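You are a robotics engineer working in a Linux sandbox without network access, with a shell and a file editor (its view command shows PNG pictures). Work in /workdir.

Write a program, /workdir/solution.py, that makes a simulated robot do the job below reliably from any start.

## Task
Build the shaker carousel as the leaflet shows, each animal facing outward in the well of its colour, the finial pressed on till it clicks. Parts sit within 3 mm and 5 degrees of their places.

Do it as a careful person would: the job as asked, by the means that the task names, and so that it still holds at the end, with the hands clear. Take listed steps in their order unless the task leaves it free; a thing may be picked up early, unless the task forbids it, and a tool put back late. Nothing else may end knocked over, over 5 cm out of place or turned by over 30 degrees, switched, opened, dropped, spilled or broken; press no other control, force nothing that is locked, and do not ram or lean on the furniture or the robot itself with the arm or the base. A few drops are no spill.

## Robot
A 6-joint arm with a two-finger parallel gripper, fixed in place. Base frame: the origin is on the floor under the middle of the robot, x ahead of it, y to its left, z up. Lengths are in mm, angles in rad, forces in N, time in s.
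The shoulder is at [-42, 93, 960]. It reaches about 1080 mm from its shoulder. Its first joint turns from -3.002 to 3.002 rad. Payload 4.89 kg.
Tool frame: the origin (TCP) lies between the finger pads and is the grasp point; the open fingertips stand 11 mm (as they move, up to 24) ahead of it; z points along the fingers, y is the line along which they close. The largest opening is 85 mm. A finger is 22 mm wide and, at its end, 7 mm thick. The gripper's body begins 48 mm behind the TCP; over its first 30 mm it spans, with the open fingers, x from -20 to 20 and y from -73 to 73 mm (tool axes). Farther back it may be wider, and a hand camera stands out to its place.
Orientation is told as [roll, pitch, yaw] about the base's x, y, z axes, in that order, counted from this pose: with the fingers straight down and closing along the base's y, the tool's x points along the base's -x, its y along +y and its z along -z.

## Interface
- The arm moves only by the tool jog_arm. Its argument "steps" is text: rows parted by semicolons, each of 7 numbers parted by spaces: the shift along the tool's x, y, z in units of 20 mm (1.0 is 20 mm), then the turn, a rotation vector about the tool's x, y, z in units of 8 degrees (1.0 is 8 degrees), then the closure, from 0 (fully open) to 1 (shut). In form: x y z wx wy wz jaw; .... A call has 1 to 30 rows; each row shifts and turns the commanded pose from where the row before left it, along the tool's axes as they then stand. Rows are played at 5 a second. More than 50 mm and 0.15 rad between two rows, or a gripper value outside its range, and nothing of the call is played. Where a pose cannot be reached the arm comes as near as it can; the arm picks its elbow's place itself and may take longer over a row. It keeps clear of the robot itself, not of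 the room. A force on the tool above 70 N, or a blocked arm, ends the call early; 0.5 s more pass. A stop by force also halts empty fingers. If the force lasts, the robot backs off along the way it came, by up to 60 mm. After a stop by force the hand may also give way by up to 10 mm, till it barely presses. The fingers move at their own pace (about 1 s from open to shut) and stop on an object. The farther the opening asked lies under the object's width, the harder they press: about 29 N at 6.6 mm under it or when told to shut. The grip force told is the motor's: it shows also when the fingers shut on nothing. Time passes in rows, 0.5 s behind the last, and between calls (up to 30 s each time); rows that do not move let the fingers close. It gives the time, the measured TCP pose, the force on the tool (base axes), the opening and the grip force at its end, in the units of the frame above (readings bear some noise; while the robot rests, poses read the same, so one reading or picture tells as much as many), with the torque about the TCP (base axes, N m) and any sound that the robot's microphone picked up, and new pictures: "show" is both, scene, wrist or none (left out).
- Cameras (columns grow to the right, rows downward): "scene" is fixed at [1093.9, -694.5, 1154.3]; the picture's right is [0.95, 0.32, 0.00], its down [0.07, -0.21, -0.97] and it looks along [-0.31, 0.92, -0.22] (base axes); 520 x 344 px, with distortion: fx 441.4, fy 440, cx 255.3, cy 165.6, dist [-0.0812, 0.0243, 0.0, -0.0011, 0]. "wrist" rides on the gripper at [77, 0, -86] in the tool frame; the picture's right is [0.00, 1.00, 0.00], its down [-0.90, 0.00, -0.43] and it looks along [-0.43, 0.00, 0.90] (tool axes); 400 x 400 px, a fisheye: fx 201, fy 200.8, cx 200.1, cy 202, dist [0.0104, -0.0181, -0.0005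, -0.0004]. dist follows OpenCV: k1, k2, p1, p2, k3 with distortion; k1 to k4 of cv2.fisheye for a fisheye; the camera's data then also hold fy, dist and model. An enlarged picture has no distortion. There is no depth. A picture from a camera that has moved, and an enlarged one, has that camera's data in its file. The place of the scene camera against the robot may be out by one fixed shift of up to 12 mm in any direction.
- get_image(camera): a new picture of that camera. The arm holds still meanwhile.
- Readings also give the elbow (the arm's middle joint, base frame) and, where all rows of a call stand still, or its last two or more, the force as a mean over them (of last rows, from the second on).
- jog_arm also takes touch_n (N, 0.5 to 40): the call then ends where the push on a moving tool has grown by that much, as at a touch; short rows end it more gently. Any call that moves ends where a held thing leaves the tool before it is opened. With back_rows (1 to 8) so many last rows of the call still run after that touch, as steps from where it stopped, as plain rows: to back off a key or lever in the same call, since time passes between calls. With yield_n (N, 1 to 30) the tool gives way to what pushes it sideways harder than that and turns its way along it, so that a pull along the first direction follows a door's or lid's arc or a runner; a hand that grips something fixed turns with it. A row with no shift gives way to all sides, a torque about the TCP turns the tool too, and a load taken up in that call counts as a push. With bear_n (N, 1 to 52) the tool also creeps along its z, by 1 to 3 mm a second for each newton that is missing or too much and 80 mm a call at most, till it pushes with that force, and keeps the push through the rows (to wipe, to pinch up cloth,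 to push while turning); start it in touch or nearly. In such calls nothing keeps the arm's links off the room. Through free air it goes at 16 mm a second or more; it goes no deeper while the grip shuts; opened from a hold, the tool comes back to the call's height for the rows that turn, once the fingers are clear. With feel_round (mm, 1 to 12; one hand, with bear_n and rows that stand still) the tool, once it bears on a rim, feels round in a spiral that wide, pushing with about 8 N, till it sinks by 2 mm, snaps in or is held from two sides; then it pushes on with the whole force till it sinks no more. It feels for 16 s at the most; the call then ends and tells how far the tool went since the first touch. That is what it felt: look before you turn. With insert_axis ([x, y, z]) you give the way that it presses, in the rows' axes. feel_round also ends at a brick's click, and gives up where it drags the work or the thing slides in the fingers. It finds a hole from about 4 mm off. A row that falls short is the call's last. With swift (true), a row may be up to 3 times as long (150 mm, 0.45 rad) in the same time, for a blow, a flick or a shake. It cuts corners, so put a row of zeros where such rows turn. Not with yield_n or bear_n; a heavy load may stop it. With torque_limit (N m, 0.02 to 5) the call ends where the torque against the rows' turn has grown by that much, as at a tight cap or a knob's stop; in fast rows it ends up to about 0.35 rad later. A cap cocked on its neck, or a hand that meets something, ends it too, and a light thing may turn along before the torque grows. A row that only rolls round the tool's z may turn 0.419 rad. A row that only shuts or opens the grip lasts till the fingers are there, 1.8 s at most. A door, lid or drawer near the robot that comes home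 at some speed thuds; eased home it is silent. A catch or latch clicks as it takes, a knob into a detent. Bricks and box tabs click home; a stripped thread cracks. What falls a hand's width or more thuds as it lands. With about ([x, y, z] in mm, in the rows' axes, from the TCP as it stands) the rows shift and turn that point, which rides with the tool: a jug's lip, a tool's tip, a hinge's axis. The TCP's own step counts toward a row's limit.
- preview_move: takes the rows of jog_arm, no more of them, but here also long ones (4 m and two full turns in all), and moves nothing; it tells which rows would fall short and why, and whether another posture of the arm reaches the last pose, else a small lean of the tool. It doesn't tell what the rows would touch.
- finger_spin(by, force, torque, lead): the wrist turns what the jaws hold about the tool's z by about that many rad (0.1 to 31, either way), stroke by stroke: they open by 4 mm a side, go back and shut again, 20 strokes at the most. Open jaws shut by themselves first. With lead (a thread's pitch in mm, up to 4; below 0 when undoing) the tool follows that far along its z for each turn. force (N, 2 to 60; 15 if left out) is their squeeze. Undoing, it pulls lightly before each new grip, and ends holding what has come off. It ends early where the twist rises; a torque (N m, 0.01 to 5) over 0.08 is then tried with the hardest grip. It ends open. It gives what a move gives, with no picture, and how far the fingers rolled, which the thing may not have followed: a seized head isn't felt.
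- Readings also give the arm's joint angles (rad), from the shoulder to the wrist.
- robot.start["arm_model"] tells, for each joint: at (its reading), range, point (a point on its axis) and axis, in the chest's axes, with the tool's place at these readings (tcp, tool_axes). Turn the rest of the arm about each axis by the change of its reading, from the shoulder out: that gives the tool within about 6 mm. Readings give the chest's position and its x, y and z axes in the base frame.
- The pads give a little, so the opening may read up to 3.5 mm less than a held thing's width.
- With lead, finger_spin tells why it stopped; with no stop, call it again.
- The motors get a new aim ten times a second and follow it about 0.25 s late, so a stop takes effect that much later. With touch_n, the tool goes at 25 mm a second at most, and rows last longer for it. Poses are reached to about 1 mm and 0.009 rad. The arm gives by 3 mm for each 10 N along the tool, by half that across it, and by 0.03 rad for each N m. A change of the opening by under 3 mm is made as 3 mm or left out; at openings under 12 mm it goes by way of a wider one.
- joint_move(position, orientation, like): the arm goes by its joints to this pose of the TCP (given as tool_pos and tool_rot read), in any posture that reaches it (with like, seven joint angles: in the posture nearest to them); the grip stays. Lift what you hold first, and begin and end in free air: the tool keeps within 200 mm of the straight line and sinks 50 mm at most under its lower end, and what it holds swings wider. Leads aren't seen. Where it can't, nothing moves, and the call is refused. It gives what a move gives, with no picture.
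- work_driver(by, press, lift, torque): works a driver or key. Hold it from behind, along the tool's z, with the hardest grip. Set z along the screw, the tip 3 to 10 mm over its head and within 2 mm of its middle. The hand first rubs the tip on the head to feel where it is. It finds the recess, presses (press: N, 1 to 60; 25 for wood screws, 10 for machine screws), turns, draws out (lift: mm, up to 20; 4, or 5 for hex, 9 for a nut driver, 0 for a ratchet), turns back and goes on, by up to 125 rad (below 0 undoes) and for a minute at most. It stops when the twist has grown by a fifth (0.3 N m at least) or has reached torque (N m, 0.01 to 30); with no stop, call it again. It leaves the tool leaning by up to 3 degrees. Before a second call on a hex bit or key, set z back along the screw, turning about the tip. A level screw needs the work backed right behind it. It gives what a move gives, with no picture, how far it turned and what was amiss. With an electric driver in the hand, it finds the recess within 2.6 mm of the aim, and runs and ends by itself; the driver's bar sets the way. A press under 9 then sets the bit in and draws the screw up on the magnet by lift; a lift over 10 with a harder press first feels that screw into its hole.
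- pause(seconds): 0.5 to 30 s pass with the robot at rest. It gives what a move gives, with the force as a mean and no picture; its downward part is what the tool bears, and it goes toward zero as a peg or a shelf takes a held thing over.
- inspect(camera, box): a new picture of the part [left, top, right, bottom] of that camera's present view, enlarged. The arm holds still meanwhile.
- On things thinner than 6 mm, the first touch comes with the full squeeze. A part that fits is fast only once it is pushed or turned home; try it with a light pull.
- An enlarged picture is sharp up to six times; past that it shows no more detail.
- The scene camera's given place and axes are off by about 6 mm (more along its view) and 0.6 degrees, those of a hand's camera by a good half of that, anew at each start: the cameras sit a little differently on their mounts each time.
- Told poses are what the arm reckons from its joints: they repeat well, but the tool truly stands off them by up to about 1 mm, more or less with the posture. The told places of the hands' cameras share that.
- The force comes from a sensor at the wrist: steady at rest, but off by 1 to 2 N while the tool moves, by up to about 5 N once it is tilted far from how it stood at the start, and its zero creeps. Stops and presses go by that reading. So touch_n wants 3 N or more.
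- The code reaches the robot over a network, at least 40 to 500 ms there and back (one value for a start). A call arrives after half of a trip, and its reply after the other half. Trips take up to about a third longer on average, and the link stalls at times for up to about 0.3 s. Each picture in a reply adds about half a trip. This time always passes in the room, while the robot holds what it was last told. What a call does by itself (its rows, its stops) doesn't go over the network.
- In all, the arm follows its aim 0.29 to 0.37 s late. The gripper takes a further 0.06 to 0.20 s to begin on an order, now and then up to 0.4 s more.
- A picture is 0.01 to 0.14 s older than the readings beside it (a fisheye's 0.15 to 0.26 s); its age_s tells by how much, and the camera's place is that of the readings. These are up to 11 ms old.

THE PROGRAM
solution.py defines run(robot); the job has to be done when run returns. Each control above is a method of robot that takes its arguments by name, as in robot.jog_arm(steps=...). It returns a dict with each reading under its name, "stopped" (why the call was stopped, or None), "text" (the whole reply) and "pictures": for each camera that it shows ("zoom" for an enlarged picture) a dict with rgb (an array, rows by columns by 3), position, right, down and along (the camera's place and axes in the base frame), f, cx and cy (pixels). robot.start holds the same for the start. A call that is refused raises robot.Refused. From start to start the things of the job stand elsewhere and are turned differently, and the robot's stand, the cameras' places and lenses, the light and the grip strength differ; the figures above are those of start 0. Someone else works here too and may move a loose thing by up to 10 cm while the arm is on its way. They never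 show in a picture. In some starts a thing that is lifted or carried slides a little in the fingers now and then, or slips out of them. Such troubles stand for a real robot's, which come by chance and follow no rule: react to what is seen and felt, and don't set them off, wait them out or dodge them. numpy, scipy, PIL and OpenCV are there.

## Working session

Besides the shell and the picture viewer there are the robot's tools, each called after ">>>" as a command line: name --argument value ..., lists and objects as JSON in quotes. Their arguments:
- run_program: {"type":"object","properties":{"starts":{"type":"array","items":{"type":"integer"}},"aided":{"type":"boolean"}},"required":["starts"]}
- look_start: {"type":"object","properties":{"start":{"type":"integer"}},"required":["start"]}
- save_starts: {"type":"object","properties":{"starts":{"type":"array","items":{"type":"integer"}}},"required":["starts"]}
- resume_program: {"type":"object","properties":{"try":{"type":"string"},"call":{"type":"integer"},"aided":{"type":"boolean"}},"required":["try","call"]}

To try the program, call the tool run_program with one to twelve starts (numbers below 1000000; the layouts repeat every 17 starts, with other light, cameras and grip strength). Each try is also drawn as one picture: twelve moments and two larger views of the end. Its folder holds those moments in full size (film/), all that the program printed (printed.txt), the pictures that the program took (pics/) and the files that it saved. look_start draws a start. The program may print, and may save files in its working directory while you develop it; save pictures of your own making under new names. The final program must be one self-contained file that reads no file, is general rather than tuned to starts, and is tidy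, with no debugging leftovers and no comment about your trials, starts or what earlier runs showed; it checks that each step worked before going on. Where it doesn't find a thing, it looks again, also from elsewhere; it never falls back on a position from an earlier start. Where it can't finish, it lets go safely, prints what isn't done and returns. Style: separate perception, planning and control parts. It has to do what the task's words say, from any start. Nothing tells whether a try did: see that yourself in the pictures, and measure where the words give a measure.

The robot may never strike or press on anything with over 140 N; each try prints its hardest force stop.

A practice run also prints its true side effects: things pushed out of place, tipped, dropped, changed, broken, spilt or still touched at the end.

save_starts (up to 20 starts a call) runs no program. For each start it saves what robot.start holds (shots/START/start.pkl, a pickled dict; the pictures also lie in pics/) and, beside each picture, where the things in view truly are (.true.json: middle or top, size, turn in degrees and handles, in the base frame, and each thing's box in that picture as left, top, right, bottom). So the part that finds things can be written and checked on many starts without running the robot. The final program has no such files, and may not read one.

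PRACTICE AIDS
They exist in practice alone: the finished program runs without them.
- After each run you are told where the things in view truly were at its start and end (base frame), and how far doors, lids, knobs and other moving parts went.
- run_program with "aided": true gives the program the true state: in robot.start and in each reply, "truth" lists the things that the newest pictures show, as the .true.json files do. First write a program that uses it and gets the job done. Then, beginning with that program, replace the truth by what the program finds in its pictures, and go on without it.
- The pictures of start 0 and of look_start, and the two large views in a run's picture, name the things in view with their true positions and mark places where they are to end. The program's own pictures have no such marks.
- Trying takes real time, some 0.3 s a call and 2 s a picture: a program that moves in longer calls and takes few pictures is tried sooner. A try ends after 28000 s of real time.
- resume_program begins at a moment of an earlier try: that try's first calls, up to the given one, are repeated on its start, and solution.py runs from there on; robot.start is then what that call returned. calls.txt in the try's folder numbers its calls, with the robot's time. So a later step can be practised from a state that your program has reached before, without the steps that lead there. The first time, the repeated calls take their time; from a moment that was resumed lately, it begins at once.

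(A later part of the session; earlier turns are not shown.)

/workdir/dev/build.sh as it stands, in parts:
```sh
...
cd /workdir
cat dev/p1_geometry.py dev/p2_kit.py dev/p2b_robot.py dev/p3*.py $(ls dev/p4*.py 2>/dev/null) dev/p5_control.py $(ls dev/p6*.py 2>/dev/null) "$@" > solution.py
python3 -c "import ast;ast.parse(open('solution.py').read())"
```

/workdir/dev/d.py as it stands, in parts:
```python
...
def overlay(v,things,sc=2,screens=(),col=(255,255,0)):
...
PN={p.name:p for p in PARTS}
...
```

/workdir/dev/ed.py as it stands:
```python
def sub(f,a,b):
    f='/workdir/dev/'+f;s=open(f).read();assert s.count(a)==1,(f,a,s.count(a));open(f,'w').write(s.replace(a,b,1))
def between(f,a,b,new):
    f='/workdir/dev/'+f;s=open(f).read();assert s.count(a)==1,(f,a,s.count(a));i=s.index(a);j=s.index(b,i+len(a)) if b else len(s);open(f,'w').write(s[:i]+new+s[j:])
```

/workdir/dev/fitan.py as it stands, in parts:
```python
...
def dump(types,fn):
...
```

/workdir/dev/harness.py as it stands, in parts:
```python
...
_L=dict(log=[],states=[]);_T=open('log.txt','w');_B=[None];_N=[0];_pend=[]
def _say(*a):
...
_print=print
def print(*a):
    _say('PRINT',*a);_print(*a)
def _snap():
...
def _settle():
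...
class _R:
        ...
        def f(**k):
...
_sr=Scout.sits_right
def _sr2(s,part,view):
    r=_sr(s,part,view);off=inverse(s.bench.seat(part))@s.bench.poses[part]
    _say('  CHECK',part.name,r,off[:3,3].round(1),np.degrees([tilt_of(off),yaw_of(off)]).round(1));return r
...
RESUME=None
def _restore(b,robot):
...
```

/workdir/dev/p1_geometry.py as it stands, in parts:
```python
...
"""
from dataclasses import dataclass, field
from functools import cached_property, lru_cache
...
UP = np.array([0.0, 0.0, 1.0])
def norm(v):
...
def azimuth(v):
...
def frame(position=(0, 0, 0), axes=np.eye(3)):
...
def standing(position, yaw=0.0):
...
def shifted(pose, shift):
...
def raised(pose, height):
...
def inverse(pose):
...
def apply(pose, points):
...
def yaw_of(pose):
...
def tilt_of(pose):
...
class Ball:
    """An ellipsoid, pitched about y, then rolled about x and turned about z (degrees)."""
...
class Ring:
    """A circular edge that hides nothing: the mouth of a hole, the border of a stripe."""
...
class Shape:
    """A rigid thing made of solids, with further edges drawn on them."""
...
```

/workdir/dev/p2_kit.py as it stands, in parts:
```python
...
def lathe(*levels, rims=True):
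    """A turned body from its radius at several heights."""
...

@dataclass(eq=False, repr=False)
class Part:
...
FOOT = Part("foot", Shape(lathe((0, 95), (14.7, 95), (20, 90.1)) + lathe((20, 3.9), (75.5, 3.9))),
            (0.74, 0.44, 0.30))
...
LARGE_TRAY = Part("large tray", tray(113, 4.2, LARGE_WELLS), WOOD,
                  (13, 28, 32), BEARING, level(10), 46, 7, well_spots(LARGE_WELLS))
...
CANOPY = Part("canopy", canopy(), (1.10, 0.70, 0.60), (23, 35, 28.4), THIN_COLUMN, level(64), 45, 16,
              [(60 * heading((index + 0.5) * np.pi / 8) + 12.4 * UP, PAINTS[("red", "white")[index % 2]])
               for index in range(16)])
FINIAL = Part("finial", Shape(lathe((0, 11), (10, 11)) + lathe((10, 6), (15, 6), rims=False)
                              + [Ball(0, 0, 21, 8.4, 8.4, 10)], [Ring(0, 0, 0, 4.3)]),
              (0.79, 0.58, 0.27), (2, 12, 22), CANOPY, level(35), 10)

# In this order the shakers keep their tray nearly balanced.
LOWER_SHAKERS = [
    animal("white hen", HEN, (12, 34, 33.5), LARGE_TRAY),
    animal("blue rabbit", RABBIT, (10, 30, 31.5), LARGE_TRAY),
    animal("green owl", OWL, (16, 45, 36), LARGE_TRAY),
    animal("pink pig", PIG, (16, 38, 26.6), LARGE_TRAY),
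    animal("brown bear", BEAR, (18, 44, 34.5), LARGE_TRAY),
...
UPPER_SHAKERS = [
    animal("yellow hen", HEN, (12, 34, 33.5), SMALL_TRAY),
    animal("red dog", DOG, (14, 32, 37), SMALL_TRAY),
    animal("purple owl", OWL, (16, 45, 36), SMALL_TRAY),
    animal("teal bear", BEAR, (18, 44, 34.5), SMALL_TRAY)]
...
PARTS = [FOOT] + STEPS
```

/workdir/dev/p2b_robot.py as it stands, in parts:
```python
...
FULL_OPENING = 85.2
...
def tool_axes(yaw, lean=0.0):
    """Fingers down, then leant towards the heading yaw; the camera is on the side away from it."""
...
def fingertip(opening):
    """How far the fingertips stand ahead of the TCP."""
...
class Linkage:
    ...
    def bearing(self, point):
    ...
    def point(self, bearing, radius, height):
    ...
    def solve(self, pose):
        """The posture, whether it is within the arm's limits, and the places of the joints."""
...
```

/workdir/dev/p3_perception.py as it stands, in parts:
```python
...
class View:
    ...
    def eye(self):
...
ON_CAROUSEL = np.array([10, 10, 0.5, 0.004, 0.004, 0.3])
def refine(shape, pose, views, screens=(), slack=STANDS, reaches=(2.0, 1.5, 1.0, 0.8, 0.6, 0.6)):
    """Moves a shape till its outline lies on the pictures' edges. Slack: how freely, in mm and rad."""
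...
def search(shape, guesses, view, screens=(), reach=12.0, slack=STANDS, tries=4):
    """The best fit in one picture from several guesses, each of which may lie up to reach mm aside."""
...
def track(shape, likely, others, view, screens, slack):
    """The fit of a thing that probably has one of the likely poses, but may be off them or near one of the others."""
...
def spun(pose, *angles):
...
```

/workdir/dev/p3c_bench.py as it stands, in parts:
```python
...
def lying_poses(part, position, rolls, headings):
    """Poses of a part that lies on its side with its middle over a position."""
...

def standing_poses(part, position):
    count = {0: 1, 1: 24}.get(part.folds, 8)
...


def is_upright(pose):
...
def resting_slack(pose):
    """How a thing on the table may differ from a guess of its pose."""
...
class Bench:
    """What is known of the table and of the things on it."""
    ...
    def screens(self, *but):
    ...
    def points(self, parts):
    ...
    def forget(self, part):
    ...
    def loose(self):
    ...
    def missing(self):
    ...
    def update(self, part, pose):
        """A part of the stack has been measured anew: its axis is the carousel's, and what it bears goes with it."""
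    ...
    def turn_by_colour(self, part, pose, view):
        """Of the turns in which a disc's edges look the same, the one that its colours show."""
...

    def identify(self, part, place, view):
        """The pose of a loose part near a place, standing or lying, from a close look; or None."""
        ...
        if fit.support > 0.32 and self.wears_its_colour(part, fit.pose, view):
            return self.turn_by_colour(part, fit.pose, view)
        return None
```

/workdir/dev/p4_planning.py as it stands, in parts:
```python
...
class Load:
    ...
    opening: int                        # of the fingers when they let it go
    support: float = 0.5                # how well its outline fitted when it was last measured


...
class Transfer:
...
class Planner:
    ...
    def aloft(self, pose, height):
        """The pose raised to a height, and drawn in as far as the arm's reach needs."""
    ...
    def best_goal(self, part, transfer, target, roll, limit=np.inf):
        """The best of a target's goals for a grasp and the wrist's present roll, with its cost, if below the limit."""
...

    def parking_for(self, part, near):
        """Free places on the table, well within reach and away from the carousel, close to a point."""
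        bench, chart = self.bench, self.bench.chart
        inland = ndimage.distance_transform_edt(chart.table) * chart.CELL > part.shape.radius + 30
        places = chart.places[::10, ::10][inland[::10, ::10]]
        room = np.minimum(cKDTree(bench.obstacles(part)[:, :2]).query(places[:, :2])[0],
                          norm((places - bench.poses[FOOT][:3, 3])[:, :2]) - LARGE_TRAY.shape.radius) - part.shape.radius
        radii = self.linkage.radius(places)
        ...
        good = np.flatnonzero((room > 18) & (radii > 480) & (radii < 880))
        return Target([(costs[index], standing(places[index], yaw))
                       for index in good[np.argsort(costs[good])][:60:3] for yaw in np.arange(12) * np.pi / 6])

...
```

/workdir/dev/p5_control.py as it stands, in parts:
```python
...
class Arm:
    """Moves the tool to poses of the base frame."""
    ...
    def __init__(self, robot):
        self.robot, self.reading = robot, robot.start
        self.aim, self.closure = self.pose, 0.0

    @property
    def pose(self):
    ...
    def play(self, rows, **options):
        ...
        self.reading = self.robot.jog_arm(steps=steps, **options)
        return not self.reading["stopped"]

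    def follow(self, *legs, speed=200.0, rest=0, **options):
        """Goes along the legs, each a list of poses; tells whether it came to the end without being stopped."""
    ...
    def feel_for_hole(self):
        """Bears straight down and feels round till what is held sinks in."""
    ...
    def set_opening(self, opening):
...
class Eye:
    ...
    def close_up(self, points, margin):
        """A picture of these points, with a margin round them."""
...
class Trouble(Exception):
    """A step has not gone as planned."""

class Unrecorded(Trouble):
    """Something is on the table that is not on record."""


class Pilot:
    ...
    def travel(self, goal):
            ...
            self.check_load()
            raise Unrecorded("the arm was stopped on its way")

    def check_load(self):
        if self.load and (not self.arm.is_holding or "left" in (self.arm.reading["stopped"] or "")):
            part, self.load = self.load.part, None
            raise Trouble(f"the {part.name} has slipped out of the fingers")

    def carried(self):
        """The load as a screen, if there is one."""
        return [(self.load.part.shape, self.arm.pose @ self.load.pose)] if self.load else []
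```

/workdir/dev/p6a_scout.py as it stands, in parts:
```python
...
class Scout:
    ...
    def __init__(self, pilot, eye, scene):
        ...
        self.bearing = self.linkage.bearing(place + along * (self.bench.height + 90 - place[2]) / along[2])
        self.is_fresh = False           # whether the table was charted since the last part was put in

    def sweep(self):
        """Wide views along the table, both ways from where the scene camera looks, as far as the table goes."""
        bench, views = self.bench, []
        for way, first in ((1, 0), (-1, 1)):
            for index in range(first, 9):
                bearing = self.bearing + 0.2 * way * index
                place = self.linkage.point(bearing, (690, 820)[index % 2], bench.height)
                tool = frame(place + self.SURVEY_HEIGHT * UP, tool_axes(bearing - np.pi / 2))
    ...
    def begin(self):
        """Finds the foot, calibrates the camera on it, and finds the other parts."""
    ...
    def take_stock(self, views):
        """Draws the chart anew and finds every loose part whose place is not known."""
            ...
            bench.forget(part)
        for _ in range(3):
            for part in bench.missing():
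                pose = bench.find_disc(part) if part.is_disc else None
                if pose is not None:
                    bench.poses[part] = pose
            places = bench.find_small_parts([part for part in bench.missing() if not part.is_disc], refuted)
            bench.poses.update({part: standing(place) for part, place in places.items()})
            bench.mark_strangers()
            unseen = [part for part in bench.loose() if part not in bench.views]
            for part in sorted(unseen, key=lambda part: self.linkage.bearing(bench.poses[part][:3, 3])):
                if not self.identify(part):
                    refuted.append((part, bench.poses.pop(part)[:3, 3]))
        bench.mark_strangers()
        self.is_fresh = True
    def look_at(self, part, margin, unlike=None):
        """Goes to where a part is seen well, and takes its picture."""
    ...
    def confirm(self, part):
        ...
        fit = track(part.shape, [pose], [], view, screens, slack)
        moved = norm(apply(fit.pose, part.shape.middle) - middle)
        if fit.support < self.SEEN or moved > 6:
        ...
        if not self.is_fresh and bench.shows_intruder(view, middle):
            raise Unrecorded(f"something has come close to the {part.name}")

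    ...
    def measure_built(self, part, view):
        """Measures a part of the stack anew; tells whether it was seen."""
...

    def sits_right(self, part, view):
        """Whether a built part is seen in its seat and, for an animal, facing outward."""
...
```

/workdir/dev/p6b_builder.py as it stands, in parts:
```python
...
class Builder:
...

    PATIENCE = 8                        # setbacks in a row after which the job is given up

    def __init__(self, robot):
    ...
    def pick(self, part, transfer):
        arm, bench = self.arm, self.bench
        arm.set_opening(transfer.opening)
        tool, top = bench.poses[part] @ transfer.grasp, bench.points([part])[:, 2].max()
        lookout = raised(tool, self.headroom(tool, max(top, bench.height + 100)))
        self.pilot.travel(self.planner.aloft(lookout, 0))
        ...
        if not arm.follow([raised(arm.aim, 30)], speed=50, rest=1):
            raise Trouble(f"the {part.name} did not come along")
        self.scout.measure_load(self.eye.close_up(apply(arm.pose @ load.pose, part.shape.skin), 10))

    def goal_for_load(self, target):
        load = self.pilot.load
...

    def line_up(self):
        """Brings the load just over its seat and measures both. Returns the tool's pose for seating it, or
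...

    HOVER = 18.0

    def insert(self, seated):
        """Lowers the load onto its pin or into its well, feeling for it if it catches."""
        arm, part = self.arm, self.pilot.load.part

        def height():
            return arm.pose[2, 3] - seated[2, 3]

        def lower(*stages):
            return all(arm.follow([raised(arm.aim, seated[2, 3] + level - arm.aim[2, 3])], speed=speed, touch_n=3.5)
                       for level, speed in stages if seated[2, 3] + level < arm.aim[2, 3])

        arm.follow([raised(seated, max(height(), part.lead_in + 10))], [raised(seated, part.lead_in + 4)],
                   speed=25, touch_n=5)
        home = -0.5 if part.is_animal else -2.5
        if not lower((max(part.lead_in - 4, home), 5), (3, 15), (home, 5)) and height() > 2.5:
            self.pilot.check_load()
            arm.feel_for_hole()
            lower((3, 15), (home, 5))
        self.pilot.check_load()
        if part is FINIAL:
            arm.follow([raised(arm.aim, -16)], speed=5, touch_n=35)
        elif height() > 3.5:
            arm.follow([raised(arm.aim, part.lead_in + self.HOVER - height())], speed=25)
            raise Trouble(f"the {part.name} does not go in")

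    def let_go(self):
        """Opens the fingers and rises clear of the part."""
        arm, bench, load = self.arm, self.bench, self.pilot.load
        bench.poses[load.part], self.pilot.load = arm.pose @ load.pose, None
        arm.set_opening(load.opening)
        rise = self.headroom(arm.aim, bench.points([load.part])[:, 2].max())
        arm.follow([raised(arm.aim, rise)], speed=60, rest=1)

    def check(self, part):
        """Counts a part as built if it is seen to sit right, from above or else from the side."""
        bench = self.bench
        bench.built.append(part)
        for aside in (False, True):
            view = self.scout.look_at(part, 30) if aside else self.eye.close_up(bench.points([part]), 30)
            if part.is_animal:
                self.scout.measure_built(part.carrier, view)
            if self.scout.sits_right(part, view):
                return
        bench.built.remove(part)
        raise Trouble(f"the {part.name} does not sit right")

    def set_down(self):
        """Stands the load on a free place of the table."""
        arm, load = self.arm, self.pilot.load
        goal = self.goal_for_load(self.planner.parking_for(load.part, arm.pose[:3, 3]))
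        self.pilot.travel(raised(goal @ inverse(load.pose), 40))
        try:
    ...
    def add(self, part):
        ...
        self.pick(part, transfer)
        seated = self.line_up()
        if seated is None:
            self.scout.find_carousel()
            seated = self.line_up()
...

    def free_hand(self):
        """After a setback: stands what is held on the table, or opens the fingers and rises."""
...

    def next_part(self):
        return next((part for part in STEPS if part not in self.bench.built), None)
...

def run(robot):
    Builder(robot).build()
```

View /workdir/tmp/a.png

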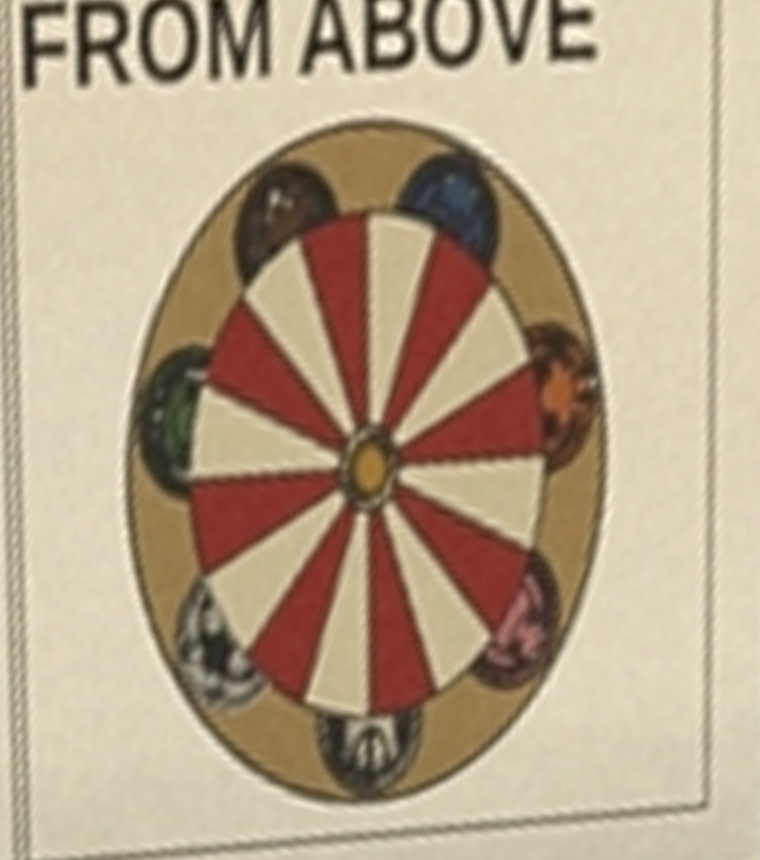

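```bash
cd /workdir/dev; python3 - <<'E'
from ed import *
between('p2_kit.py','FINIAL = Part(','\n# In this order','''FINIAL = Part("finial", finial(), (0.79, 0.58, 0.27), (4, 13, 22), CANOPY, level(35), 10)
''')
sub('p2_kit.py','@dataclass(eq=False, repr=False)','''def finial():
    knob = lathe((11, 11), (14.3, 5), (19.5, 8.3), rims=False) + lathe((22.5, 8.2), (27, 6), rims=False)
    return Shape(lathe((0, 11), (11, 11)) + knob + [Ball(0, 0, 21, 8.7, 8.7, 4.5), Ball(0, 0, 26, 6, 6, 5.3)],
                 [Ring(0, 0, 0, 4.3)])


@dataclass(eq=False, repr=False)''')

# planning
sub('p4_planning.py','''    support: float = 0.5                # how well its outline fitted when it was last measured
''','''    attitude: np.ndarray                # how it lay before it was taken
    support: float = 0.5                # how well its outline fitted when it was last measured
''')
sub('p4_planning.py','''    def parking_for(self, part, near):
        """Free places on the table, well within reach and away from the carousel, close to a point."""
''','''    def parking_for(self, part, near, attitude=np.eye(4)):
        """Free places on the table, well within reach and away from the carousel, close to a point."""
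''')
sub('p4_planning.py','''        inland = ndimage.distance_transform_edt(chart.table) * chart.CELL > part.shape.radius + 30
''','''        radius = norm(apply(attitude, part.shape.skin)[:, :2]).max()
        inland = ndimage.distance_transform_edt(chart.table) * chart.CELL > radius + 30
''')
sub('p4_planning.py','- LARGE_TRAY.shape.radius) - part.shape.radius','- LARGE_TRAY.shape.radius) - radius')
sub('p4_planning.py','standing(places[index], yaw))','standing(places[index], yaw) @ attitude)')
sub('p3c_bench.py','''def standing_poses(part, position):''','''def attitude_of(part, pose):
    """The pose, brought down to rest on the level z = 0 with the part's middle over the origin."""
    return shifted(pose, -np.append(apply(pose, part.shape.middle)[:2], apply(pose, part.shape.skin)[:, 2].min()))


def standing_poses(part, position):''')

# control
sub('p5_control.py','''        self.aim, self.closure = self.pose, 0.0
''','''        self.aim, self.closure = self.pose, 0.0
        self.has_heard_click = False
''')
sub('p5_control.py','''        return not self.reading["stopped"]
''','''        self.has_heard_click |= bool(re.search(r"heard:.*(snap|click)", self.reading["text"]))
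        return not self.reading["stopped"]
''')
sub('p1_geometry.py','from dataclasses','import re\nfrom dataclasses')
sub('p5_control.py','''class Unrecorded(Trouble):
    """Something is on the table that is not on record."""''','''class Mishap(Trouble):
    """A fall or a knock, which may have upset what is built."""''')
sub('p5_control.py','raise Unrecorded("the arm was stopped on its way")','raise Mishap("the arm was stopped on its way")')
between('p5_control.py','    def check_load(self):','    def carried','''    def check_load(self):
        """After a stop: do the fingers still close on the load?"""
        if self.load:
            self.arm.set_opening(0)
            if not self.arm.is_holding:
                part, self.load = self.load.part, None
                raise Mishap(f"the {part.name} has slipped out of the fingers")

''')

# scout
sub('p6a_scout.py','raise Unrecorded(f"something has','raise Trouble(f"something has')
sub('p6a_scout.py','''        self.is_fresh = False           # whether''','''        self.sweeps = 0
        self.is_fresh = False           # whether''')
sub('p6a_scout.py','''        """Wide views along the table, both ways from where the scene camera looks, as far as the table goes."""
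        bench, views = self.bench, []
''','''        """Wide views along the table, both ways from where the scene camera looks, as far as the table goes.
        Each sweep looks from other places than the one before."""
        bench, views = self.bench, []
        self.sweeps += 1
''')
sub('p6a_scout.py','(690, 820)[index % 2]','(820, 690)[(index + self.sweeps) % 2]')
between('p6a_scout.py','    def sits_right(self',None,'''    def sits_right(self, part, view, degrees):
        """Whether a picture shows a built part in its seat and, if an animal, facing outward within so many degrees."""
        bench = self.bench
        if part.is_animal:
            self.measure_built(part.carrier, view)
        seat = bench.seat(part)
        likely = spun(seat, yaw_of(inverse(seat) @ bench.poses[part]))
        fit = track(part.shape, likely, [], view, bench.screens(part), ON_CAROUSEL)
        if fit.support < self.SEEN:
            return False
        bench.poses[part], off = fit.pose, inverse(seat) @ fit.pose
        return norm(off[:3, 3]) < 2.8 and not (part.is_animal and abs(np.degrees(yaw_of(off))) > degrees)

    def finds_seated(self, part, degrees):
        """Looks at a built part, from a second side if need be, to see whether it sits right."""
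        view = self.look_at(part, 30)
        return self.sits_right(part, view, degrees) or self.sits_right(part, self.look_at(part, 30, view.eye), degrees)

    def review(self):
        """Looks the carousel over. A shaker that is out of its place no longer counts as built."""
        self.find_carousel()
        for part in [*LOWER_SHAKERS, *UPPER_SHAKERS]:
            if part in self.bench.built and not self.finds_seated(part, 4.8):
                self.bench.built.remove(part)
''')

# builder
sub('p6b_builder.py','''    PATIENCE = 8                        # setbacks in a row after which the job is given up
''','''    HOVER = 18.0                        # over its pin or well, where a load is measured for the last time
    PATIENCE = 10                       # attempts at one part after which the job is given up
''')
sub('p6b_builder.py','''    HOVER = 18.0

''','')
sub('p6b_builder.py','''transfer.opening)
        bench.forget(part)
        if abs(''','''transfer.opening, attitude_of(part, bench.poses[part]))
        bench.forget(part)
        if abs(''')
sub('p6b_builder.py','''            raise Trouble(f"the {part.name} did not come along")''','''            self.pilot.check_load()
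            raise Trouble(f"the {part.name} did not come free")''')
between('p6b_builder.py','    def goal_for_load(','    def line_up(','''    def goal_for_load(self, *targets):
        """The best goal of the first of these targets where the load can be put as it is held."""
        load = self.pilot.load
        roll = self.planner.linkage.solve(self.arm.aim)[0][3]
        for target in targets:
            goal, _ = self.planner.best_goal(load.part, Transfer(inverse(load.pose), load.opening), target, roll)
            if goal is not None:
                return goal
        raise Trouble(f"the {load.part.name} cannot be put there as it is held")

''')
between('p6b_builder.py','    def insert(self','    def let_go','''    def insert(self, seated):
        """Lowers the load onto its pin or into its well, feeling for it if it catches; tells whether it went in."""
        arm, part = self.arm, self.pilot.load.part

        def height():
            return arm.pose[2, 3] - seated[2, 3]

        def lower(*stages):
            for level, speed in stages:
                way = seated[2, 3] + level - arm.aim[2, 3]
                if way < 0 and not arm.follow([raised(arm.aim, way)], speed=speed, touch_n=3.5):
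                    self.pilot.check_load()
                    return False
            return True

        if not arm.follow([raised(seated, max(height(), part.lead_in + 10))], [raised(seated, part.lead_in + 4)],
                          speed=25, touch_n=5):
            self.pilot.check_load()
        arm.has_heard_click = False
        home, tolerance = -0.5 if part.is_animal else -2.5, 5.5 if part is FINIAL else 3.5
        if not lower((max(part.lead_in - 4, home), 5), (3, 15), (home, 5)) and height() > tolerance - 1:
            arm.feel_for_hole()
            lower((3, 15), (home, 5))
        if height() > tolerance:
            arm.follow([raised(arm.aim, part.lead_in + self.HOVER - height())], speed=25)
            self.pilot.check_load()
            return False
        if part is FINIAL and not arm.has_heard_click:
            arm.follow([raised(arm.aim, -12)], speed=5, touch_n=30)
        return True

    def press_finial(self):
        """Presses the finial, which sits on its pin, from above with the shut fingers."""
        arm, top = self.arm, apply(self.bench.poses[FINIAL], FINIAL.shape.height * UP)
        tool = frame(top + fingertip(0) * UP, tool_axes(self.planner.linkage.bearing(top) - np.pi / 2))
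        arm.set_opening(0)
        self.pilot.travel(raised(tool, 20))
        arm.follow([raised(tool, -18)], speed=8, touch_n=45)
        arm.follow([raised(tool, 30)], speed=50)
        arm.set_opening(60)
        if not arm.has_heard_click:
            raise Trouble("the finial has not clicked")

''')
between('p6b_builder.py','    def check(self','        self.pilot.travel(raised(goal @','''    def check(self, part):
        """Counts a part as built if it is seen to sit right, from above or else from the side."""
        bench, scout = self.bench, self.scout
        bench.built.append(part)
        seen = part is not FINIAL and scout.sits_right(part, self.eye.close_up(bench.points([part]), 30), 3.3)
        if not (seen or scout.finds_seated(part, 3.3)):
            bench.built.remove(part)
            raise Trouble(f"the {part.name} does not sit right")

    def set_down(self):
        """Stands the load on a free place of the table, or else lays it down as it lay before."""
        arm, load = self.arm, self.pilot.load
        goal = self.goal_for_load(*(self.planner.parking_for(load.part, arm.pose[:3, 3], attitude)
                                    for attitude in (np.eye(4), load.attitude)))
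''')
between('p6b_builder.py','        seated = self.line_up()\n        if seated is None:\n            self.scout.find','    def free_hand','''        for _ in range(3):
            seated = self.line_up()
            if seated is None:
                self.scout.find_carousel()
            elif self.insert(seated):
                break
        else:
            raise Trouble(f"the {part.name} does not go in")
        self.let_go()
        self.check(part)
        self.scout.is_fresh = False

''')
between('p6b_builder.py','    def next_part(self):',None,'''    def recover(self, trouble):
        """Frees the hand and looks at everything again."""
        self.free_hand()
        if self.bench.built:
            if isinstance(trouble, Mishap):
                self.scout.review()
            self.scout.take_stock(self.scout.sweep())

    def to_do(self):
        return [part for part in PARTS if part not in self.bench.built]

    def advance(self):
        """Does the next step of the job; tells whether the job is done."""
        part = next(iter(self.to_do()), None)
        if part is FOOT:
            self.scout.begin()
        elif part in self.bench.loose() and not self.bench.missing():
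            self.add(part)
        elif part:
            self.scout.take_stock(self.scout.sweep())
            if part not in self.bench.poses:
                raise Trouble(f"the {part.name} is not to be seen")
            self.add(part)
        elif not self.arm.has_heard_click:
            self.press_finial()
        else:
            self.scout.review()
            return not self.to_do()
        return False

    def build(self):
        """Works through the steps, trying again after setbacks; tells whether the job is done."""
        attempts, trouble = Counter(), None
        while attempts[len(self.to_do())] < self.PATIENCE:
            attempts[len(self.to_do())] += 1
            try:
                if trouble:
                    self.recover(trouble)
                    trouble = None
                if self.advance():
                    return True
            except Exception as error:
                print(f"Setback: {error}.")
                trouble = trouble if isinstance(trouble, Mishap) else error
        return False

    def withdraw(self):
        """Leaves the hand empty, open and high above the table."""
        try:
            if self.pilot.load:
                self.free_hand()
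        except Trouble:
            self.arm.follow([raised(self.arm.aim, -300)], speed=25, touch_n=4)
        self.arm.set_opening(self.pilot.load.opening if self.pilot.load else FULL_OPENING)
        self.arm.follow([self.planner.aloft(self.arm.aim, self.bench.height + 400)], speed=100)


def run(robot):
    builder = Builder(robot)
    done = builder.build()
    builder.withdraw()
    if done:
        print("The carousel is built and the finial has clicked.")
    else:
        left = [f"the {part.name}" for part in builder.to_do()] or ["the finial's click and the last check"]
        print(f"Not done: {', '.join(left)}.")
''')
sub('p1_geometry.py','from dataclasses','from collections import Counter\nfrom dataclasses')

# harness
sub('harness.py',"""    _say('PRINT',*a);_print(*a)""","""    e=sys.exc_info()[1]
    if e is not None and not isinstance(e,Trouble):_say('EXC',traceback.format_exc()[-900:]);_print('EXC',repr(e))
    if e is None:_say('PRINT',*a)
    _print(*a)""")
sub('harness.py',"def _sr2(s,part,view):\n    r=_sr(s,part,view)","def _sr2(s,part,view,deg):\n    r=_sr(s,part,view,deg)")
between('harness.py','def run(robot):',None,'''_run=run;_bi=Builder.__init__
def _binit(s,r):
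    _bi(s,r);_B[0]=s
    if RESUME:_restore(s,r)
Builder.__init__=_binit
def run(robot):
    r=_R(robot)
    if RESUME:
        D=pickle.loads(base64.b64decode(_BLOB));r.start=dict(D['start'],**{k:v for k,v in robot.start.items() if k!='pictures'});r.start['pictures']=D['pictures']
    try:_run(r)
    except Exception:print(traceback.format_exc()[-500:])
    b=_B[0];_settle();_L.update(told=b.eye.mount.told,cal=b.eye.mount.pose,truth=r.start.get('truth'),start={k:v for k,v in r.start.items() if k!='pictures'},pictures={c:{k:v for k,v in p.items() if k!='rgb'} for c,p in r.start['pictures'].items()},end=_snap())
    pickle.dump(_L,open('log.pkl','wb'))
''')
E
cd ..; python3 tmp/f1.py; cat > dev/x_nopress.py <<'E'

_fol=Arm.follow
def _fol2(s,*a,**k):
    if k.get('touch_n')==30:return True
    return _fol(s,*a,**k)
Arm.follow=_fol2
E
dev/res 013 finial 1 dev/x_nopress.py
```

```text
[[ -0.22  -0.31   0.93 -57.71]
 [ -0.07   0.95   0.3  844.35]
 [ -0.97  -0.    -0.23 750.92]
 [  0.     0.     0.     1.  ]] 103.12670704886396 852.4460551468891 688.2453717335853
0
013_start3 359
```

```bash
cd /workdir/dev; python3 - <<'E'
from ed import *
sub('p3c_bench.py','''    def identify(self, part, place, view):''','''    def grounded(self, part, pose, view):
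        """One picture tells little of distance: moves a pose along the line of sight till it rests on the table."""
        gap, ray = self.height - apply(pose, part.shape.skin)[:, 2].min(), apply(pose, part.shape.middle) - view.eye
        return shifted(pose, ray * gap / ray[2]) if abs(gap) < 6 and not is_upright(pose) else pose

    def identify(self, part, place, view):''')
sub('p3c_bench.py','''            return self.turn_by_colour(part, fit.pose, view)
        return None''','''            return self.turn_by_colour(part, self.grounded(part, fit.pose, view), view)
        return None''')
sub('p6a_scout.py','''        moved = norm(apply(fit.pose''','''        fit.pose = bench.grounded(part, fit.pose, view)
        moved = norm(apply(fit.pose''')
E
cd ..; cat > tmp/f4.py <<'E'
import sys;sys.path.insert(0,'/workdir/tmp')
from f1 import *
for run in ('011','012_start0','012_start10','014'):
    D=load(run);S=D['states'][0];b=Bench(S['height']);b.hue=S['hue'];b.poses={PN[k]:q for k,q in S['poses'].items()}
    for i,v in enumerate(D['views']):
        if v.tag in('look_at:finial','confirm:finial') and v.rgb.any() and i<108:
            p=b.identify(FINIAL,apply(b.poses[FINIAL],FINIAL.shape.middle)*[1,1,0]+b.height*UP,v);f=refine(FINIAL.shape,p,[v],(),resting_slack(p),(.6,))
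            print(run,i,p[:3,3],np.degrees([tilt_of(p),azimuth(p[:3,2])]),round(f.support,2))
print(np.degrees(tilt_of(lying_poses(FINIAL,np.zeros(3),1,1)[0])),lying_poses(FINIAL,np.zeros(3),1,1)[0][:3,3])
E
python3 tmp/f4.py
cat >> dev/x_nopress.py <<'E'
_rs=_restore
def _restore(b,r):
    _rs(b,r);n=b.bench;n.poses[FINIAL]=n.grounded(FINIAL,n.poses[FINIAL],n.views[FINIAL])
E
dev/res 013 finial 1 dev/x_nopress.py
```

```text
011 31 [231.21 777.41 753.65] [99.31 51.39] 0.56
012_start0 31 [231.6  777.79 753.78] [102.63  51.45] 0.53
012_start10 31 [400.18 586.83 753.65] [102.56  38.2 ] 0.58
014 35 [-58.23 843.2  752.51] [102.12  18.05] 0.58
014 107 [-57.89 843.22 752.62] [102.85  17.12] 0.58
102.89155039044353 [-15.17   0.    13.06]
013_start3 359
```

>>> resume_program --try "013_start3" --call 359

```text
start 3: the program ran to its end; ended at 1513 s after 291 calls; force stops 0; side effects: none; picture: runs/015_start3/film.png
truly, at the start (base frame, mm): carousel foot middle [364.0, 619.0, 778.0], turned -52.0 degrees; brass bearing middle [443.0, 814.0, 745.0], turned 57.0 degrees; large tray middle [249.0, 862.0, 754.0], turned -51.0 degrees; hen shaker middle [439.0, 381.0, 771.0], turned 111.0 degrees; pig shaker middle [787.0, 403.0, 761.0], turned -153.0 degrees; fox shaker middle [644.0, 259.0, 778.0], turned 116.0 degrees; rabbit shaker middle [261.0, 510.0, 776.0], turned -24.0 degrees; bear shaker middle [371.0, 418.0, 775.0], turned -156.0 degrees; owl shaker middle [468.0, 494.0, 774.0], turned 34.0 degrees; cat shaker middle [589.0, 461.0, 778.0], turned -81.0 degrees; thick column middle [-21.0, 903.0, 796.0], turned -42.0 degrees; small tray middle [653.0, 586.0, 754.0], turned -50.0 degrees; hen shaker middle [627.0, 159.0, 771.0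], turned -124.0 degrees; owl shaker middle [517.0, 411.0, 774.0], turned 18.0 degrees; dog shaker middle [769.0, 310.0, 778.0], turned -10.0 degrees; bear shaker middle [565.0, 207.0, 775.0], turned -39.0 degrees
truly, at the end (base frame, mm): carousel foot middle [363.0, 619.0, 778.0], turned -52.0 degrees; large tray middle [364.0, 619.0, 784.0], turned -67.0 degrees; hen shaker middle [286.0, 586.0, 807.0], turned -67.0 degrees; pig shaker middle [342.0, 537.0, 797.0], turned -16.0 degrees; fox shaker middle [414.0, 549.0, 814.0], turned 35.0 degrees; rabbit shaker middle [449.0, 614.0, 812.0], turned 86.0 degrees; bear shaker middle [421.0, 682.0, 811.0], turned 140.0 degrees; owl shaker middle [350.0, 703.0, 810.0], turned -170.0 degrees; cat shaker middle [290.0, 659.0, 814.0], turned -118.0 degrees; thick column middle [363.0, 619.0, 854.0], turned -87.0 degrees; small tray middle [363.0, 619.0, 878.0], turned -69.0 degrees; hen shaker middle [314.0, 600.0, 901.0], turned -69.0 degrees; owl shaker middle [383.0, 569.0, 904.0], turned 21.0 degrees; dog shaker middle [411.0, 637.0, 908.0], turned 114.0 degrees; bear shaker middle [343.0, 668.0, 905.0], turned -158.0 degrees; thin column middle [364.0, 619.0, 946.0], turned -34.0 degrees
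Setback: the finial does not go in.
Setback: the finial does not sit right.
Setback: the finial cannot be taken.
Setback: the finial cannot be taken.
Setback: the finial cannot be taken.
Setback: the finial cannot be taken.
Setback: the finial cannot be taken.
Setback: the finial cannot be taken.
Setback: the finial cannot be taken.
Setback: the finial cannot be taken.
Not done: the finial.
```

```bash
cd /workdir; head -42 runs/015_start3/log.txt | cut -c1-200; dev/lg 015 "does not sit" 8; grep -n "CHECK" runs/015_start3/log.txt
```

```text
[359 p106    3s] === add finial
[359 p106    3s] transfer finial ('lean 90 dir 0 open 38', [-18.7, -0.0, 14.0])
[360 p106    3s] jog_arm 2  [359.4, 615.5, 1030.4] F [0.0, 0.4, 1.3] w 37.7 
[361 p106    3s] jog_arm 21  [-42.1, 848.8, 881.0] F [1.3, 1.2, 0.6] w 37.7 
[362 p107    3s] picture confirm:finial
[362 p107    3s]    track confirm finial sup 0.58 at [-57.3 843.6 749.7] d [ 0.9  0.4 -3. ] rot [ 0.8 -0.3  0.1]
[362 p107    3s]    refine confirm finial sup 0.57 at [-57.7 843.7 751.5] d [ 0.1  0.3 -1.1] rot [-0.4 -0.7 -0. ]
[363 p107    4s] jog_arm 4  [-42.8, 849.3, 804.6] F [0.8, 0.8, 0.3] w 37.7 
[364 p107    4s] jog_arm 8 touch_n=6 [-42.6, 849.8, 769.0] F [0.9, 0.9, 0.1] w 37.7 
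[365 p107    4s] jog_arm 2  [-42.6, 849.8, 769.2] F [0.7, 1.1, 0.2] w 21.5 
[366 p107    4s] jog_arm 5  [-42.6, 849.6, 798.6] F [1.0, 0.3, -1.3] w 21.5 
[367 p108    4s] picture pick:finial
[367 p108    4s]    track measure_load  sup 0.60 at [-57.6 844.7 780.6] d [ 0.2  1.2 -0.3] rot [1.  1.1 0.1]
[368 p108    4s] jog_arm 30  [346.4, 612.3, 1076.2] F [-1.9, -1.8, 2.7] w 21.5 
[369 p108    4s] jog_arm 5  [361.0, 597.5, 1029.2] F [-1.8, -1.8, 3.1] w 21.5 
[370 p109    4s] picture line_up:finial
[370 p109    4s]    track measure_load  sup 0.55 at [ 361.5  620.  1018.7] d [0.2 1.4 0.7] rot [-0.5  0.3  0. ]
[370 p109    4s]    track measure_built canopy sup 0.49 at [361.7 618.5 955.5] d [ 0.  -0.3 -0. ] rot [0.  0.  7.2]
[371 p109    4s] jog_arm 8 touch_n=5 [364.2, 595.8, 1014.0] F [-1.6, -1.9, 2.5] w 21.5 
[372 p109    4s] jog_arm 9 touch_n=3.5 [364.0, 595.8, 1013.0] F [-0.9, -1.7, 3.7] w 21.5 stopped in row 4: TOUCH (line)
[373 p109    4s] jog_arm 2  [364.0, 595.8, 1013.0] F [-1.0, -1.9, 3.5] w 21.5 
[374 p109    4s] jog_arm 10 bear_n=8 feel_round=4 [364.1, 594.9, 1012.7] F [-1.8, -1.7, 12.7] w 21.1 went: [0.1, -0.7, -0.2]
[375 p109    4s] jog_arm 3 touch_n=3.5 [363.7, 594.9, 1012.7] F [-1.0, -1.6, 4.1] w 21.1 stopped in row 3: TOUCH (line)
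[376 p109    4s] jog_arm 2  [363.9, 595.0, 1012.9] F [-0.9, -2.0, 3.7] w 21.1 
[377 p109    4s] jog_arm 4  [363.9, 595.2, 1028.2] F [-1.9, -1.5, 1.5] w 21.1 
[378 p109    4s] jog_arm 2  [363.9, 595.2, 1028.1] F [-1.9, -1.7, 1.4] w 21.1 
[379 p109    5s] jog_arm 10  [363.9, 596.4, 1028.7] F [-1.4, -2.1, 2.1] w 21.1 
[380 p110    5s] picture line_up:finial
[380 p110    5s]    track measure_load  sup 0.54 at [ 360.9  619.1 1018.7] d [-0.2  0.4  0.5] rot [-0.2 -0.7  0. ]
[380 p110    5s]    track measure_built canopy sup 0.45 at [362.4 618.3 955.3] d [ 0.7 -0.2 -0.2] rot [-0.   0.   0.9]
[381 p110    5s] jog_arm 5 touch_n=5 [365.0, 595.3, 1014.4] F [-1.7, -1.9, 2.6] w 21.1 
[382 p110    5s] jog_arm 9 touch_n=3.5 [364.9, 595.5, 1013.1] F [-1.2, -2.1, 3.2] w 21.1 stopped in row 5: TOUCH (line)
[383 p110    5s] jog_arm 2  [364.9, 595.5, 1013.1] F [-1.5, -2.4, 3.2] w 21.1 
[384 p110    5s] jog_arm 10 bear_n=8 feel_round=4 [363.4, 595.2, 1013.4] F [0.2, -2.3, 9.2] w 21.1 went: [-1.3, 0.0, 0.1]
[385 p110    5s] jog_arm 4 touch_n=3.5 [363.5, 594.8, 1013.3] F [-1.2, -1.8, 3.1] w 21.1 stopped in row 2: TOUCH (line)
[386 p110    5s] jog_arm 2  [363.5, 594.8, 1013.4] F [-1.8, -2.2, 2.7] w 21.1 
[387 p110    5s] jog_arm 4  [363.6, 594.9, 1028.1] F [-1.7, -1.6, 2.1] w 21.1 
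[388 p110    5s] jog_arm 2  [363.6, 594.9, 1027.9] F [-1.5, -1.5, 2.1] w 21.1 
[389 p110    5s] jog_arm 10  [355.8, 595.8, 1028.7] F [-1.5, -1.8, 3.8] w 21.1 
[390 p111    5s] picture line_up:finial
[390 p111    5s]    track measure_load  sup 0.54 at [ 362.   618.4 1018.8] d [0.3 0.6 0.4] rot [-1.4  0.9 -0. ]
[390 p111    5s]    track measure_built canopy sup 0.52 at [362.2 619.6 955.7] d [-0.2  1.3  0.3] rot [ 0.1 -0.  -0.2]
[450 p129] TROUBLE the finial does not sit right
[476 p141] identify finial sup 0.20 at [360.7 610.2 989.3] d [-2.3 -7.4 -0. ] rot [-0. -0. 0.]
[476 p141] identify finial sup 0.38 at [ 368.6 636.4 1002.2] d [-9.3 21.4 -0.2] rot [ 12.3 -10.3 1.3]
[478 p142] identify finial sup 0.28 at [370.7 612.7 989.4] d [ 7.8 -4.9 0. ] rot [-0. -0. -0.1]
[478 p142] identify finial sup 0.42 at [ 344. 621.5 1002.5] d [-21.6 -11. 0.1] rot [10.7 -2.8 2.9]
[480 p143] identify finial sup 0.16 at [279.4 507.8 739.5] d [14. -6.3 -0. ] rot [ 0. -0. -0.]
[480 p143] identify finial sup 0.55 at [259.4 523.8 749.8] d [ 5.6 -0.1 -2.8] rot [ 2.3 -2. 1.1]
[480 p143] === add finial
113:[448 p128   14s]   CHECK finial False [-0.9 -1.3 -0.9] [2.  0.9]
117:[450 p129   14s]   CHECK finial False [-0.9 -1.3 -0.9] [2.  0.9]
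```

```bash
cd /workdir; sed -n 43,118p runs/015_start3/log.txt | grep -v "picture look_at\|picture sweep" | cut -c1-170 | grep -v "jog_arm [0-9]*  .* w 21.[0-9] $" ; dev/sh 015 109,110,111,128 1.2 4
```

```text
[391 p111    5s] jog_arm 5 touch_n=5 [355.5, 596.9, 1013.8] F [-2.1, -1.9, 3.8] w 21.1 
[392 p111    5s] jog_arm 9 touch_n=3.5 [355.4, 596.8, 1012.6] F [-2.1, -1.7, 4.5] w 21.1 stopped in row 5: TOUCH (line)
[394 p111    5s] jog_arm 10 bear_n=8 feel_round=4 [355.4, 595.6, 1012.3] F [-2.1, -1.6, 11.0] w 21.1 went: [0.3, -0.7, 0.0]
[395 p111    5s] jog_arm 4 touch_n=3.5 [355.8, 595.3, 1012.4] F [-2.9, -2.4, 4.1] w 21.1 stopped in row 3: TOUCH (line)
[398 p111    5s] TROUBLE the finial does not go in
[400 p112    6s] picture set_down:
[400 p112    6s]    track measure_load  sup 0.62 at [382.9 402.8 794.8] d [-0.5 -0.1  1.5] rot [ 1.4 -1.5  0.1]
[401 p112    6s] jog_arm 10 touch_n=4 [393.5, 414.7, 777.6] F [1.8, 0.8, 0.4] w 21.1 
[402 p112    6s] jog_arm 10 touch_n=4 [392.7, 414.5, 769.4] F [2.0, 1.2, 0.5] w 21.1 stopped in row 10: TOUCH (line)
[404 p112    6s] jog_arm 2  [392.8, 413.6, 769.4] F [1.8, 1.3, 0.5] w 38.5 
[405 p112    6s] jog_arm 4  [392.9, 414.1, 801.3] F [2.2, 1.2, -0.7] w 38.5 
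[406 p112    6s] jog_arm 11  [353.1, 355.6, 900.3] F [0.4, 1.1, 1.8] w 38.5 
[407 p113    6s]    search identify finial sup 0.30 at [383.3 402.3 752.5] d [ 1.5 -2.4 -0. ] rot [-0. -0. -0.]
[407 p113    7s]    search identify finial sup 0.47 at [378.2 395.1 763.2] d [ 6.2  2.1 -2.3] rot [ 0.1  1.8 -0.4]
[408 p113    7s] jog_arm 16  [397.6, 603.4, 1077.0] F [1.5, 0.7, 0.8] w 38.5 
[410 p114    7s] jog_arm 10  [308.6, 780.9, 1076.5] F [0.7, 0.9, 0.7] w 38.5 
[412 p115    7s] jog_arm 10  [136.1, 683.3, 1078.6] F [1.6, 0.8, 0.9] w 38.5 
[414 p116    7s] jog_arm 10  [-15.1, 812.3, 1078.2] F [1.0, 0.7, 0.6] w 38.5 
[416 p117    7s] jog_arm 10  [-136.5, 655.4, 1080.2] F [1.8, 1.6, 0.4] w 38.5 
[418 p118    7s] jog_arm 25  [595.7, 624.9, 1076.0] F [1.0, 0.9, 0.6] w 38.5 
[420 p119    7s] jog_arm 10  [608.3, 427.5, 1078.0] F [1.3, 1.0, 0.8] w 38.5 
[422 p120    7s] jog_arm 10  [799.1, 371.3, 1077.6] F [0.7, 1.3, 1.2] w 38.5 
[424 p121    8s] jog_arm 10  [733.5, 183.6, 1079.6] F [1.5, 1.1, 1.4] w 38.5 
[426 p122    8s] jog_arm 10  [886.8, 57.7, 1079.8] F [1.1, 1.5, 0.9] w 38.5 
[428 p123    8s] jog_arm 10  [753.4, -89.1, 1082.1] F [1.4, 0.8, 0.8] w 38.5 
[429 p124   11s] === add finial
[429 p124   12s] transfer finial ('lean 74 dir 0 open 38', [-12.7, 0.0, 21.1])
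[430 p124   12s] jog_arm 2  [753.5, -89.1, 1082.1] F [1.2, 0.7, 0.9] w 38.5 
[431 p124   12s] jog_arm 24  [396.0, 412.3, 879.6] F [2.7, 1.6, -1.5] w 38.5 
[432 p125   12s] picture confirm:finial
[432 p125   12s]    track confirm finial sup 0.33 at [381.5 400.3 763. ] d [ 3.3  5.2 -0.2] rot [1.1 3.6 0.2]
[433 p125   12s] jog_arm 4  [399.4, 417.0, 813.7] F [2.7, 0.9, -1.1] w 38.5 
[434 p125   12s] jog_arm 10 touch_n=6 [399.6, 416.0, 768.0] F [3.0, 0.7, -1.5] w 38.5 
[437 p126   12s] picture pick:finial
[437 p126   12s]    track measure_load  sup 0.28 at [385.6 400.  793.2] d [ 4.1 -0.4 -0.2] rot [-3.9 -7.6 -0.1]
[437 p126   12s]    search measure_load  sup 0.61 at [385.8 398.7 782.6] d [ 4.5 -1.5 -0. ] rot [-3.5  1.7 -0.4]
[439 p127   13s] picture line_up:finial
[439 p127   13s]    track measure_load  sup 0.55 at [ 365.1  629.3 1019.3] d [ 2.4 10.4  2.8] rot [-0.3 -6.6 -0. ]
[439 p127   13s]    track measure_built canopy sup 0.51 at [362.2 619.2 955.2] d [-0.  -0.4 -0.3] rot [ 0.1 -0.4 -8.8]
[440 p127   13s] jog_arm 9 touch_n=5 [352.3, 591.0, 1022.8] F [-1.5, -1.0, 6.9] w 21.8 
[441 p127   13s] jog_arm 9 touch_n=3.5 [352.2, 590.6, 1021.2] F [-1.9, -1.3, 4.7] w 21.8 stopped in row 5: TOUCH (line)
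[443 p127   13s] jog_arm 10 bear_n=8 feel_round=4 [352.7, 590.5, 1007.6] F [-1.6, -1.4, 5.1] w 21.5 went: [0.7, -0.6, -13.2] | stopped in row 10: it sank and bears again,
[444 p127   13s] jog_arm 1 touch_n=3.5 [352.4, 590.1, 1007.3] F [-1.6, -2.1, 6.5] w 21.5 
[445 p127   13s] jog_arm 2  [352.2, 591.0, 1006.5] F [-1.7, -0.7, 4.6] w 38.5 heard: thud
[446 p127   13s] jog_arm 6  [352.2, 591.0, 1057.4] F [-1.6, -1.1, 2.7] w 38.5 
[447 p127   14s] jog_arm 12  [346.1, 574.7, 1119.9] F [-0.4, 0.4, 1.4] w 38.5 
[448 p128   14s]    track sits_right finial sup 0.11 at [359.2 619.5 990.2] d [-2.9  0.6  0. ] rot [0.  0.  0.3]
[448 p128   14s]   CHECK finial False [-0.9 -1.3 -0.9] [2.  0.9]
[449 p128   14s] jog_arm 16  [401.5, 593.7, 1119.7] F [0.3, 0.4, 0.3] w 38.5 
[450 p129   14s]    track sits_right finial sup 0.12 at [365.4 620.6 990.2] d [ 3.3  1.7 -0. ] rot [0.  0.  0.9]
[450 p129   14s]   CHECK finial False [-0.9 -1.3 -0.9] [2.  0.9]
[450 p129   14s] TROUBLE the finial does not sit right
```

View /workdir/tmp/a.png

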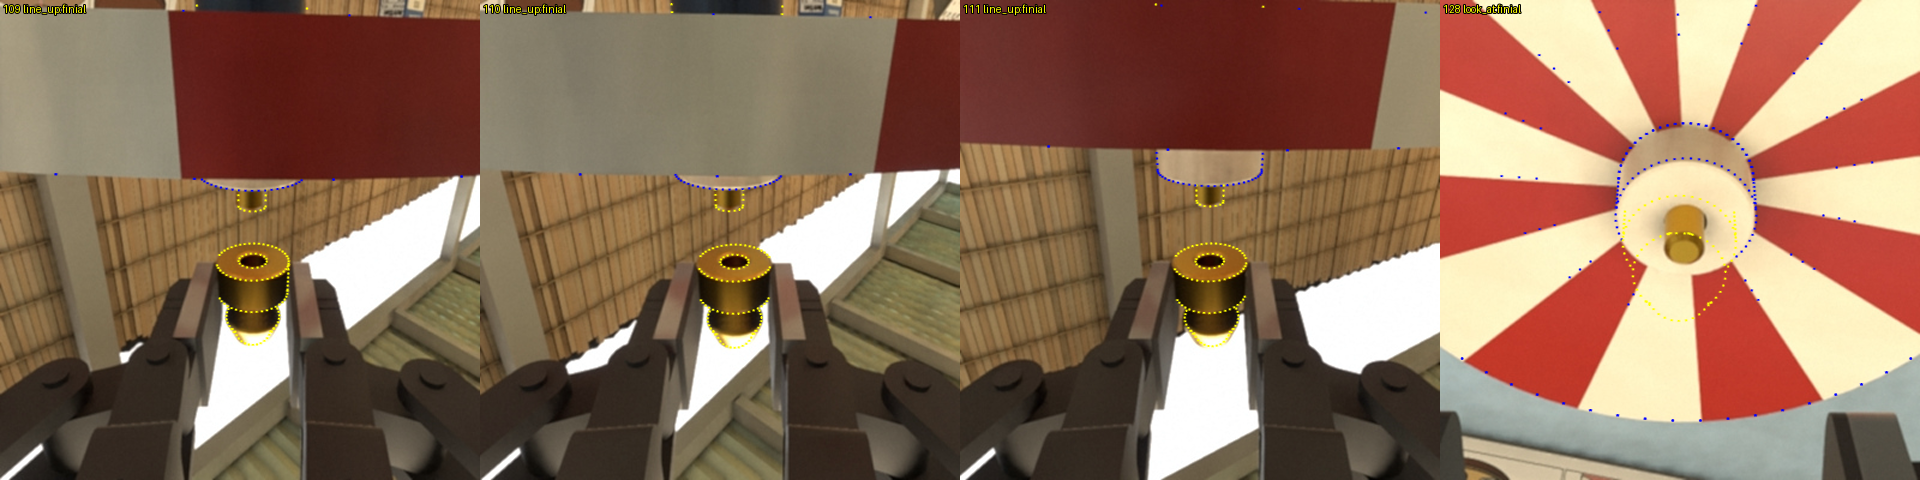

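```bash
cd /workdir; grep -E "^(37[2-5]|38[3-5]|39[3-5]|44[2-4]) " runs/015_start3/calls.txt | cut -c1-100; cat > tmp/f5.py <<'E'
import sys;sys.path.insert(0,'/workdir/tmp')
from f1 import *
for run,idx in (('014',(108,109)),('015',(108,109,110,111,112,126,127))):
    D=load(run)
    for i in idx:
        v=D['views'][i];q=v.e['after']['load'][1];f=refine(FINIAL.shape,v.tool@q,[v],(),np.array([30,30,30,1,1,1]),(1.5,1,.8,.6,.6,.6,.6,.6))
        r=inverse(v.tool)@f.pose;print(run,i,q[:3,3],q[:3,2],'free',r[:3,3],r[:3,2],round(f.support,2))
D=load('015');ims=[]
for i in (108,126,127):
    v=D['views'][i];ims.append(overlay(v,[(FINIAL.shape,v.tool@v.e['after']['load'][1])],1.7))
grid(ims,3,'/workdir/tmp/a.png',['a','b','c'])
print(D['told'][:3,3],D['cal'][:3,3])
E
python3 tmp/f5.py
```

```text
372 871.3 s jog_arm
373 872.6 s jog_arm
374 890.1 s jog_arm
375 891.5 s jog_arm
383 904.5 s jog_arm
384 922.0 s jog_arm
385 923.3 s jog_arm
393 936.4 s jog_arm
394 954.0 s jog_arm
395 955.3 s jog_arm
442 1059.6 s jog_arm
443 1064.2 s jog_arm
444 1065.3 s jog_arm
014 108 [10.85 -0.19 19.67] [-1.   -0.01 -0.01] free [11.25 -0.17 19.2 ] [-1.   -0.01 -0.01] 0.59
014 109 [11.28 -0.26 18.8 ] [-1.   -0.   -0.01] free [ 9.71 -0.3  21.72] [-1.   -0.01  0.01] 0.57
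015 108 [11.49 -0.12 20.98] [-1.   -0.02  0.01] free [11.38 -0.11 21.16] [-1.   -0.02  0.01] 0.61
015 109 [10.8  -0.36 22.36] [-1.   -0.01  0.02] free [10.4  -0.33 22.96] [-1.   -0.02  0.02] 0.55
015 110 [10.33 -0.26 22.77] [-1.   -0.01  0.  ] free [10.05 -0.34 23.21] [-1.   -0.01  0.01] 0.54
015 111 [ 9.9  -0.42 23.38] [-1.    0.02  0.02] free [ 9.78 -0.41 23.56] [-1.    0.02  0.02] 0.54
015 112 [10.63 -0.17 21.95] [-1.   -0.01 -0.  ] free [11.09 -0.13 21.2 ] [-1. -0. -0.] 0.59
015 126 [ 9.37 -0.65 25.72] [-0.92  0.05 -0.39] free [ 9.04 -0.71 26.26] [-0.92  0.05 -0.39] 0.61
015 127 [ 2.61 -0.33 34.41] [-0.87  0.06 -0.49] free [-1.47  0.01 40.75] [-0.87  0.05 -0.5 ] 0.56
[ 76.77   0.2  -85.45] [ 71.63   4.12 -84.22]
```

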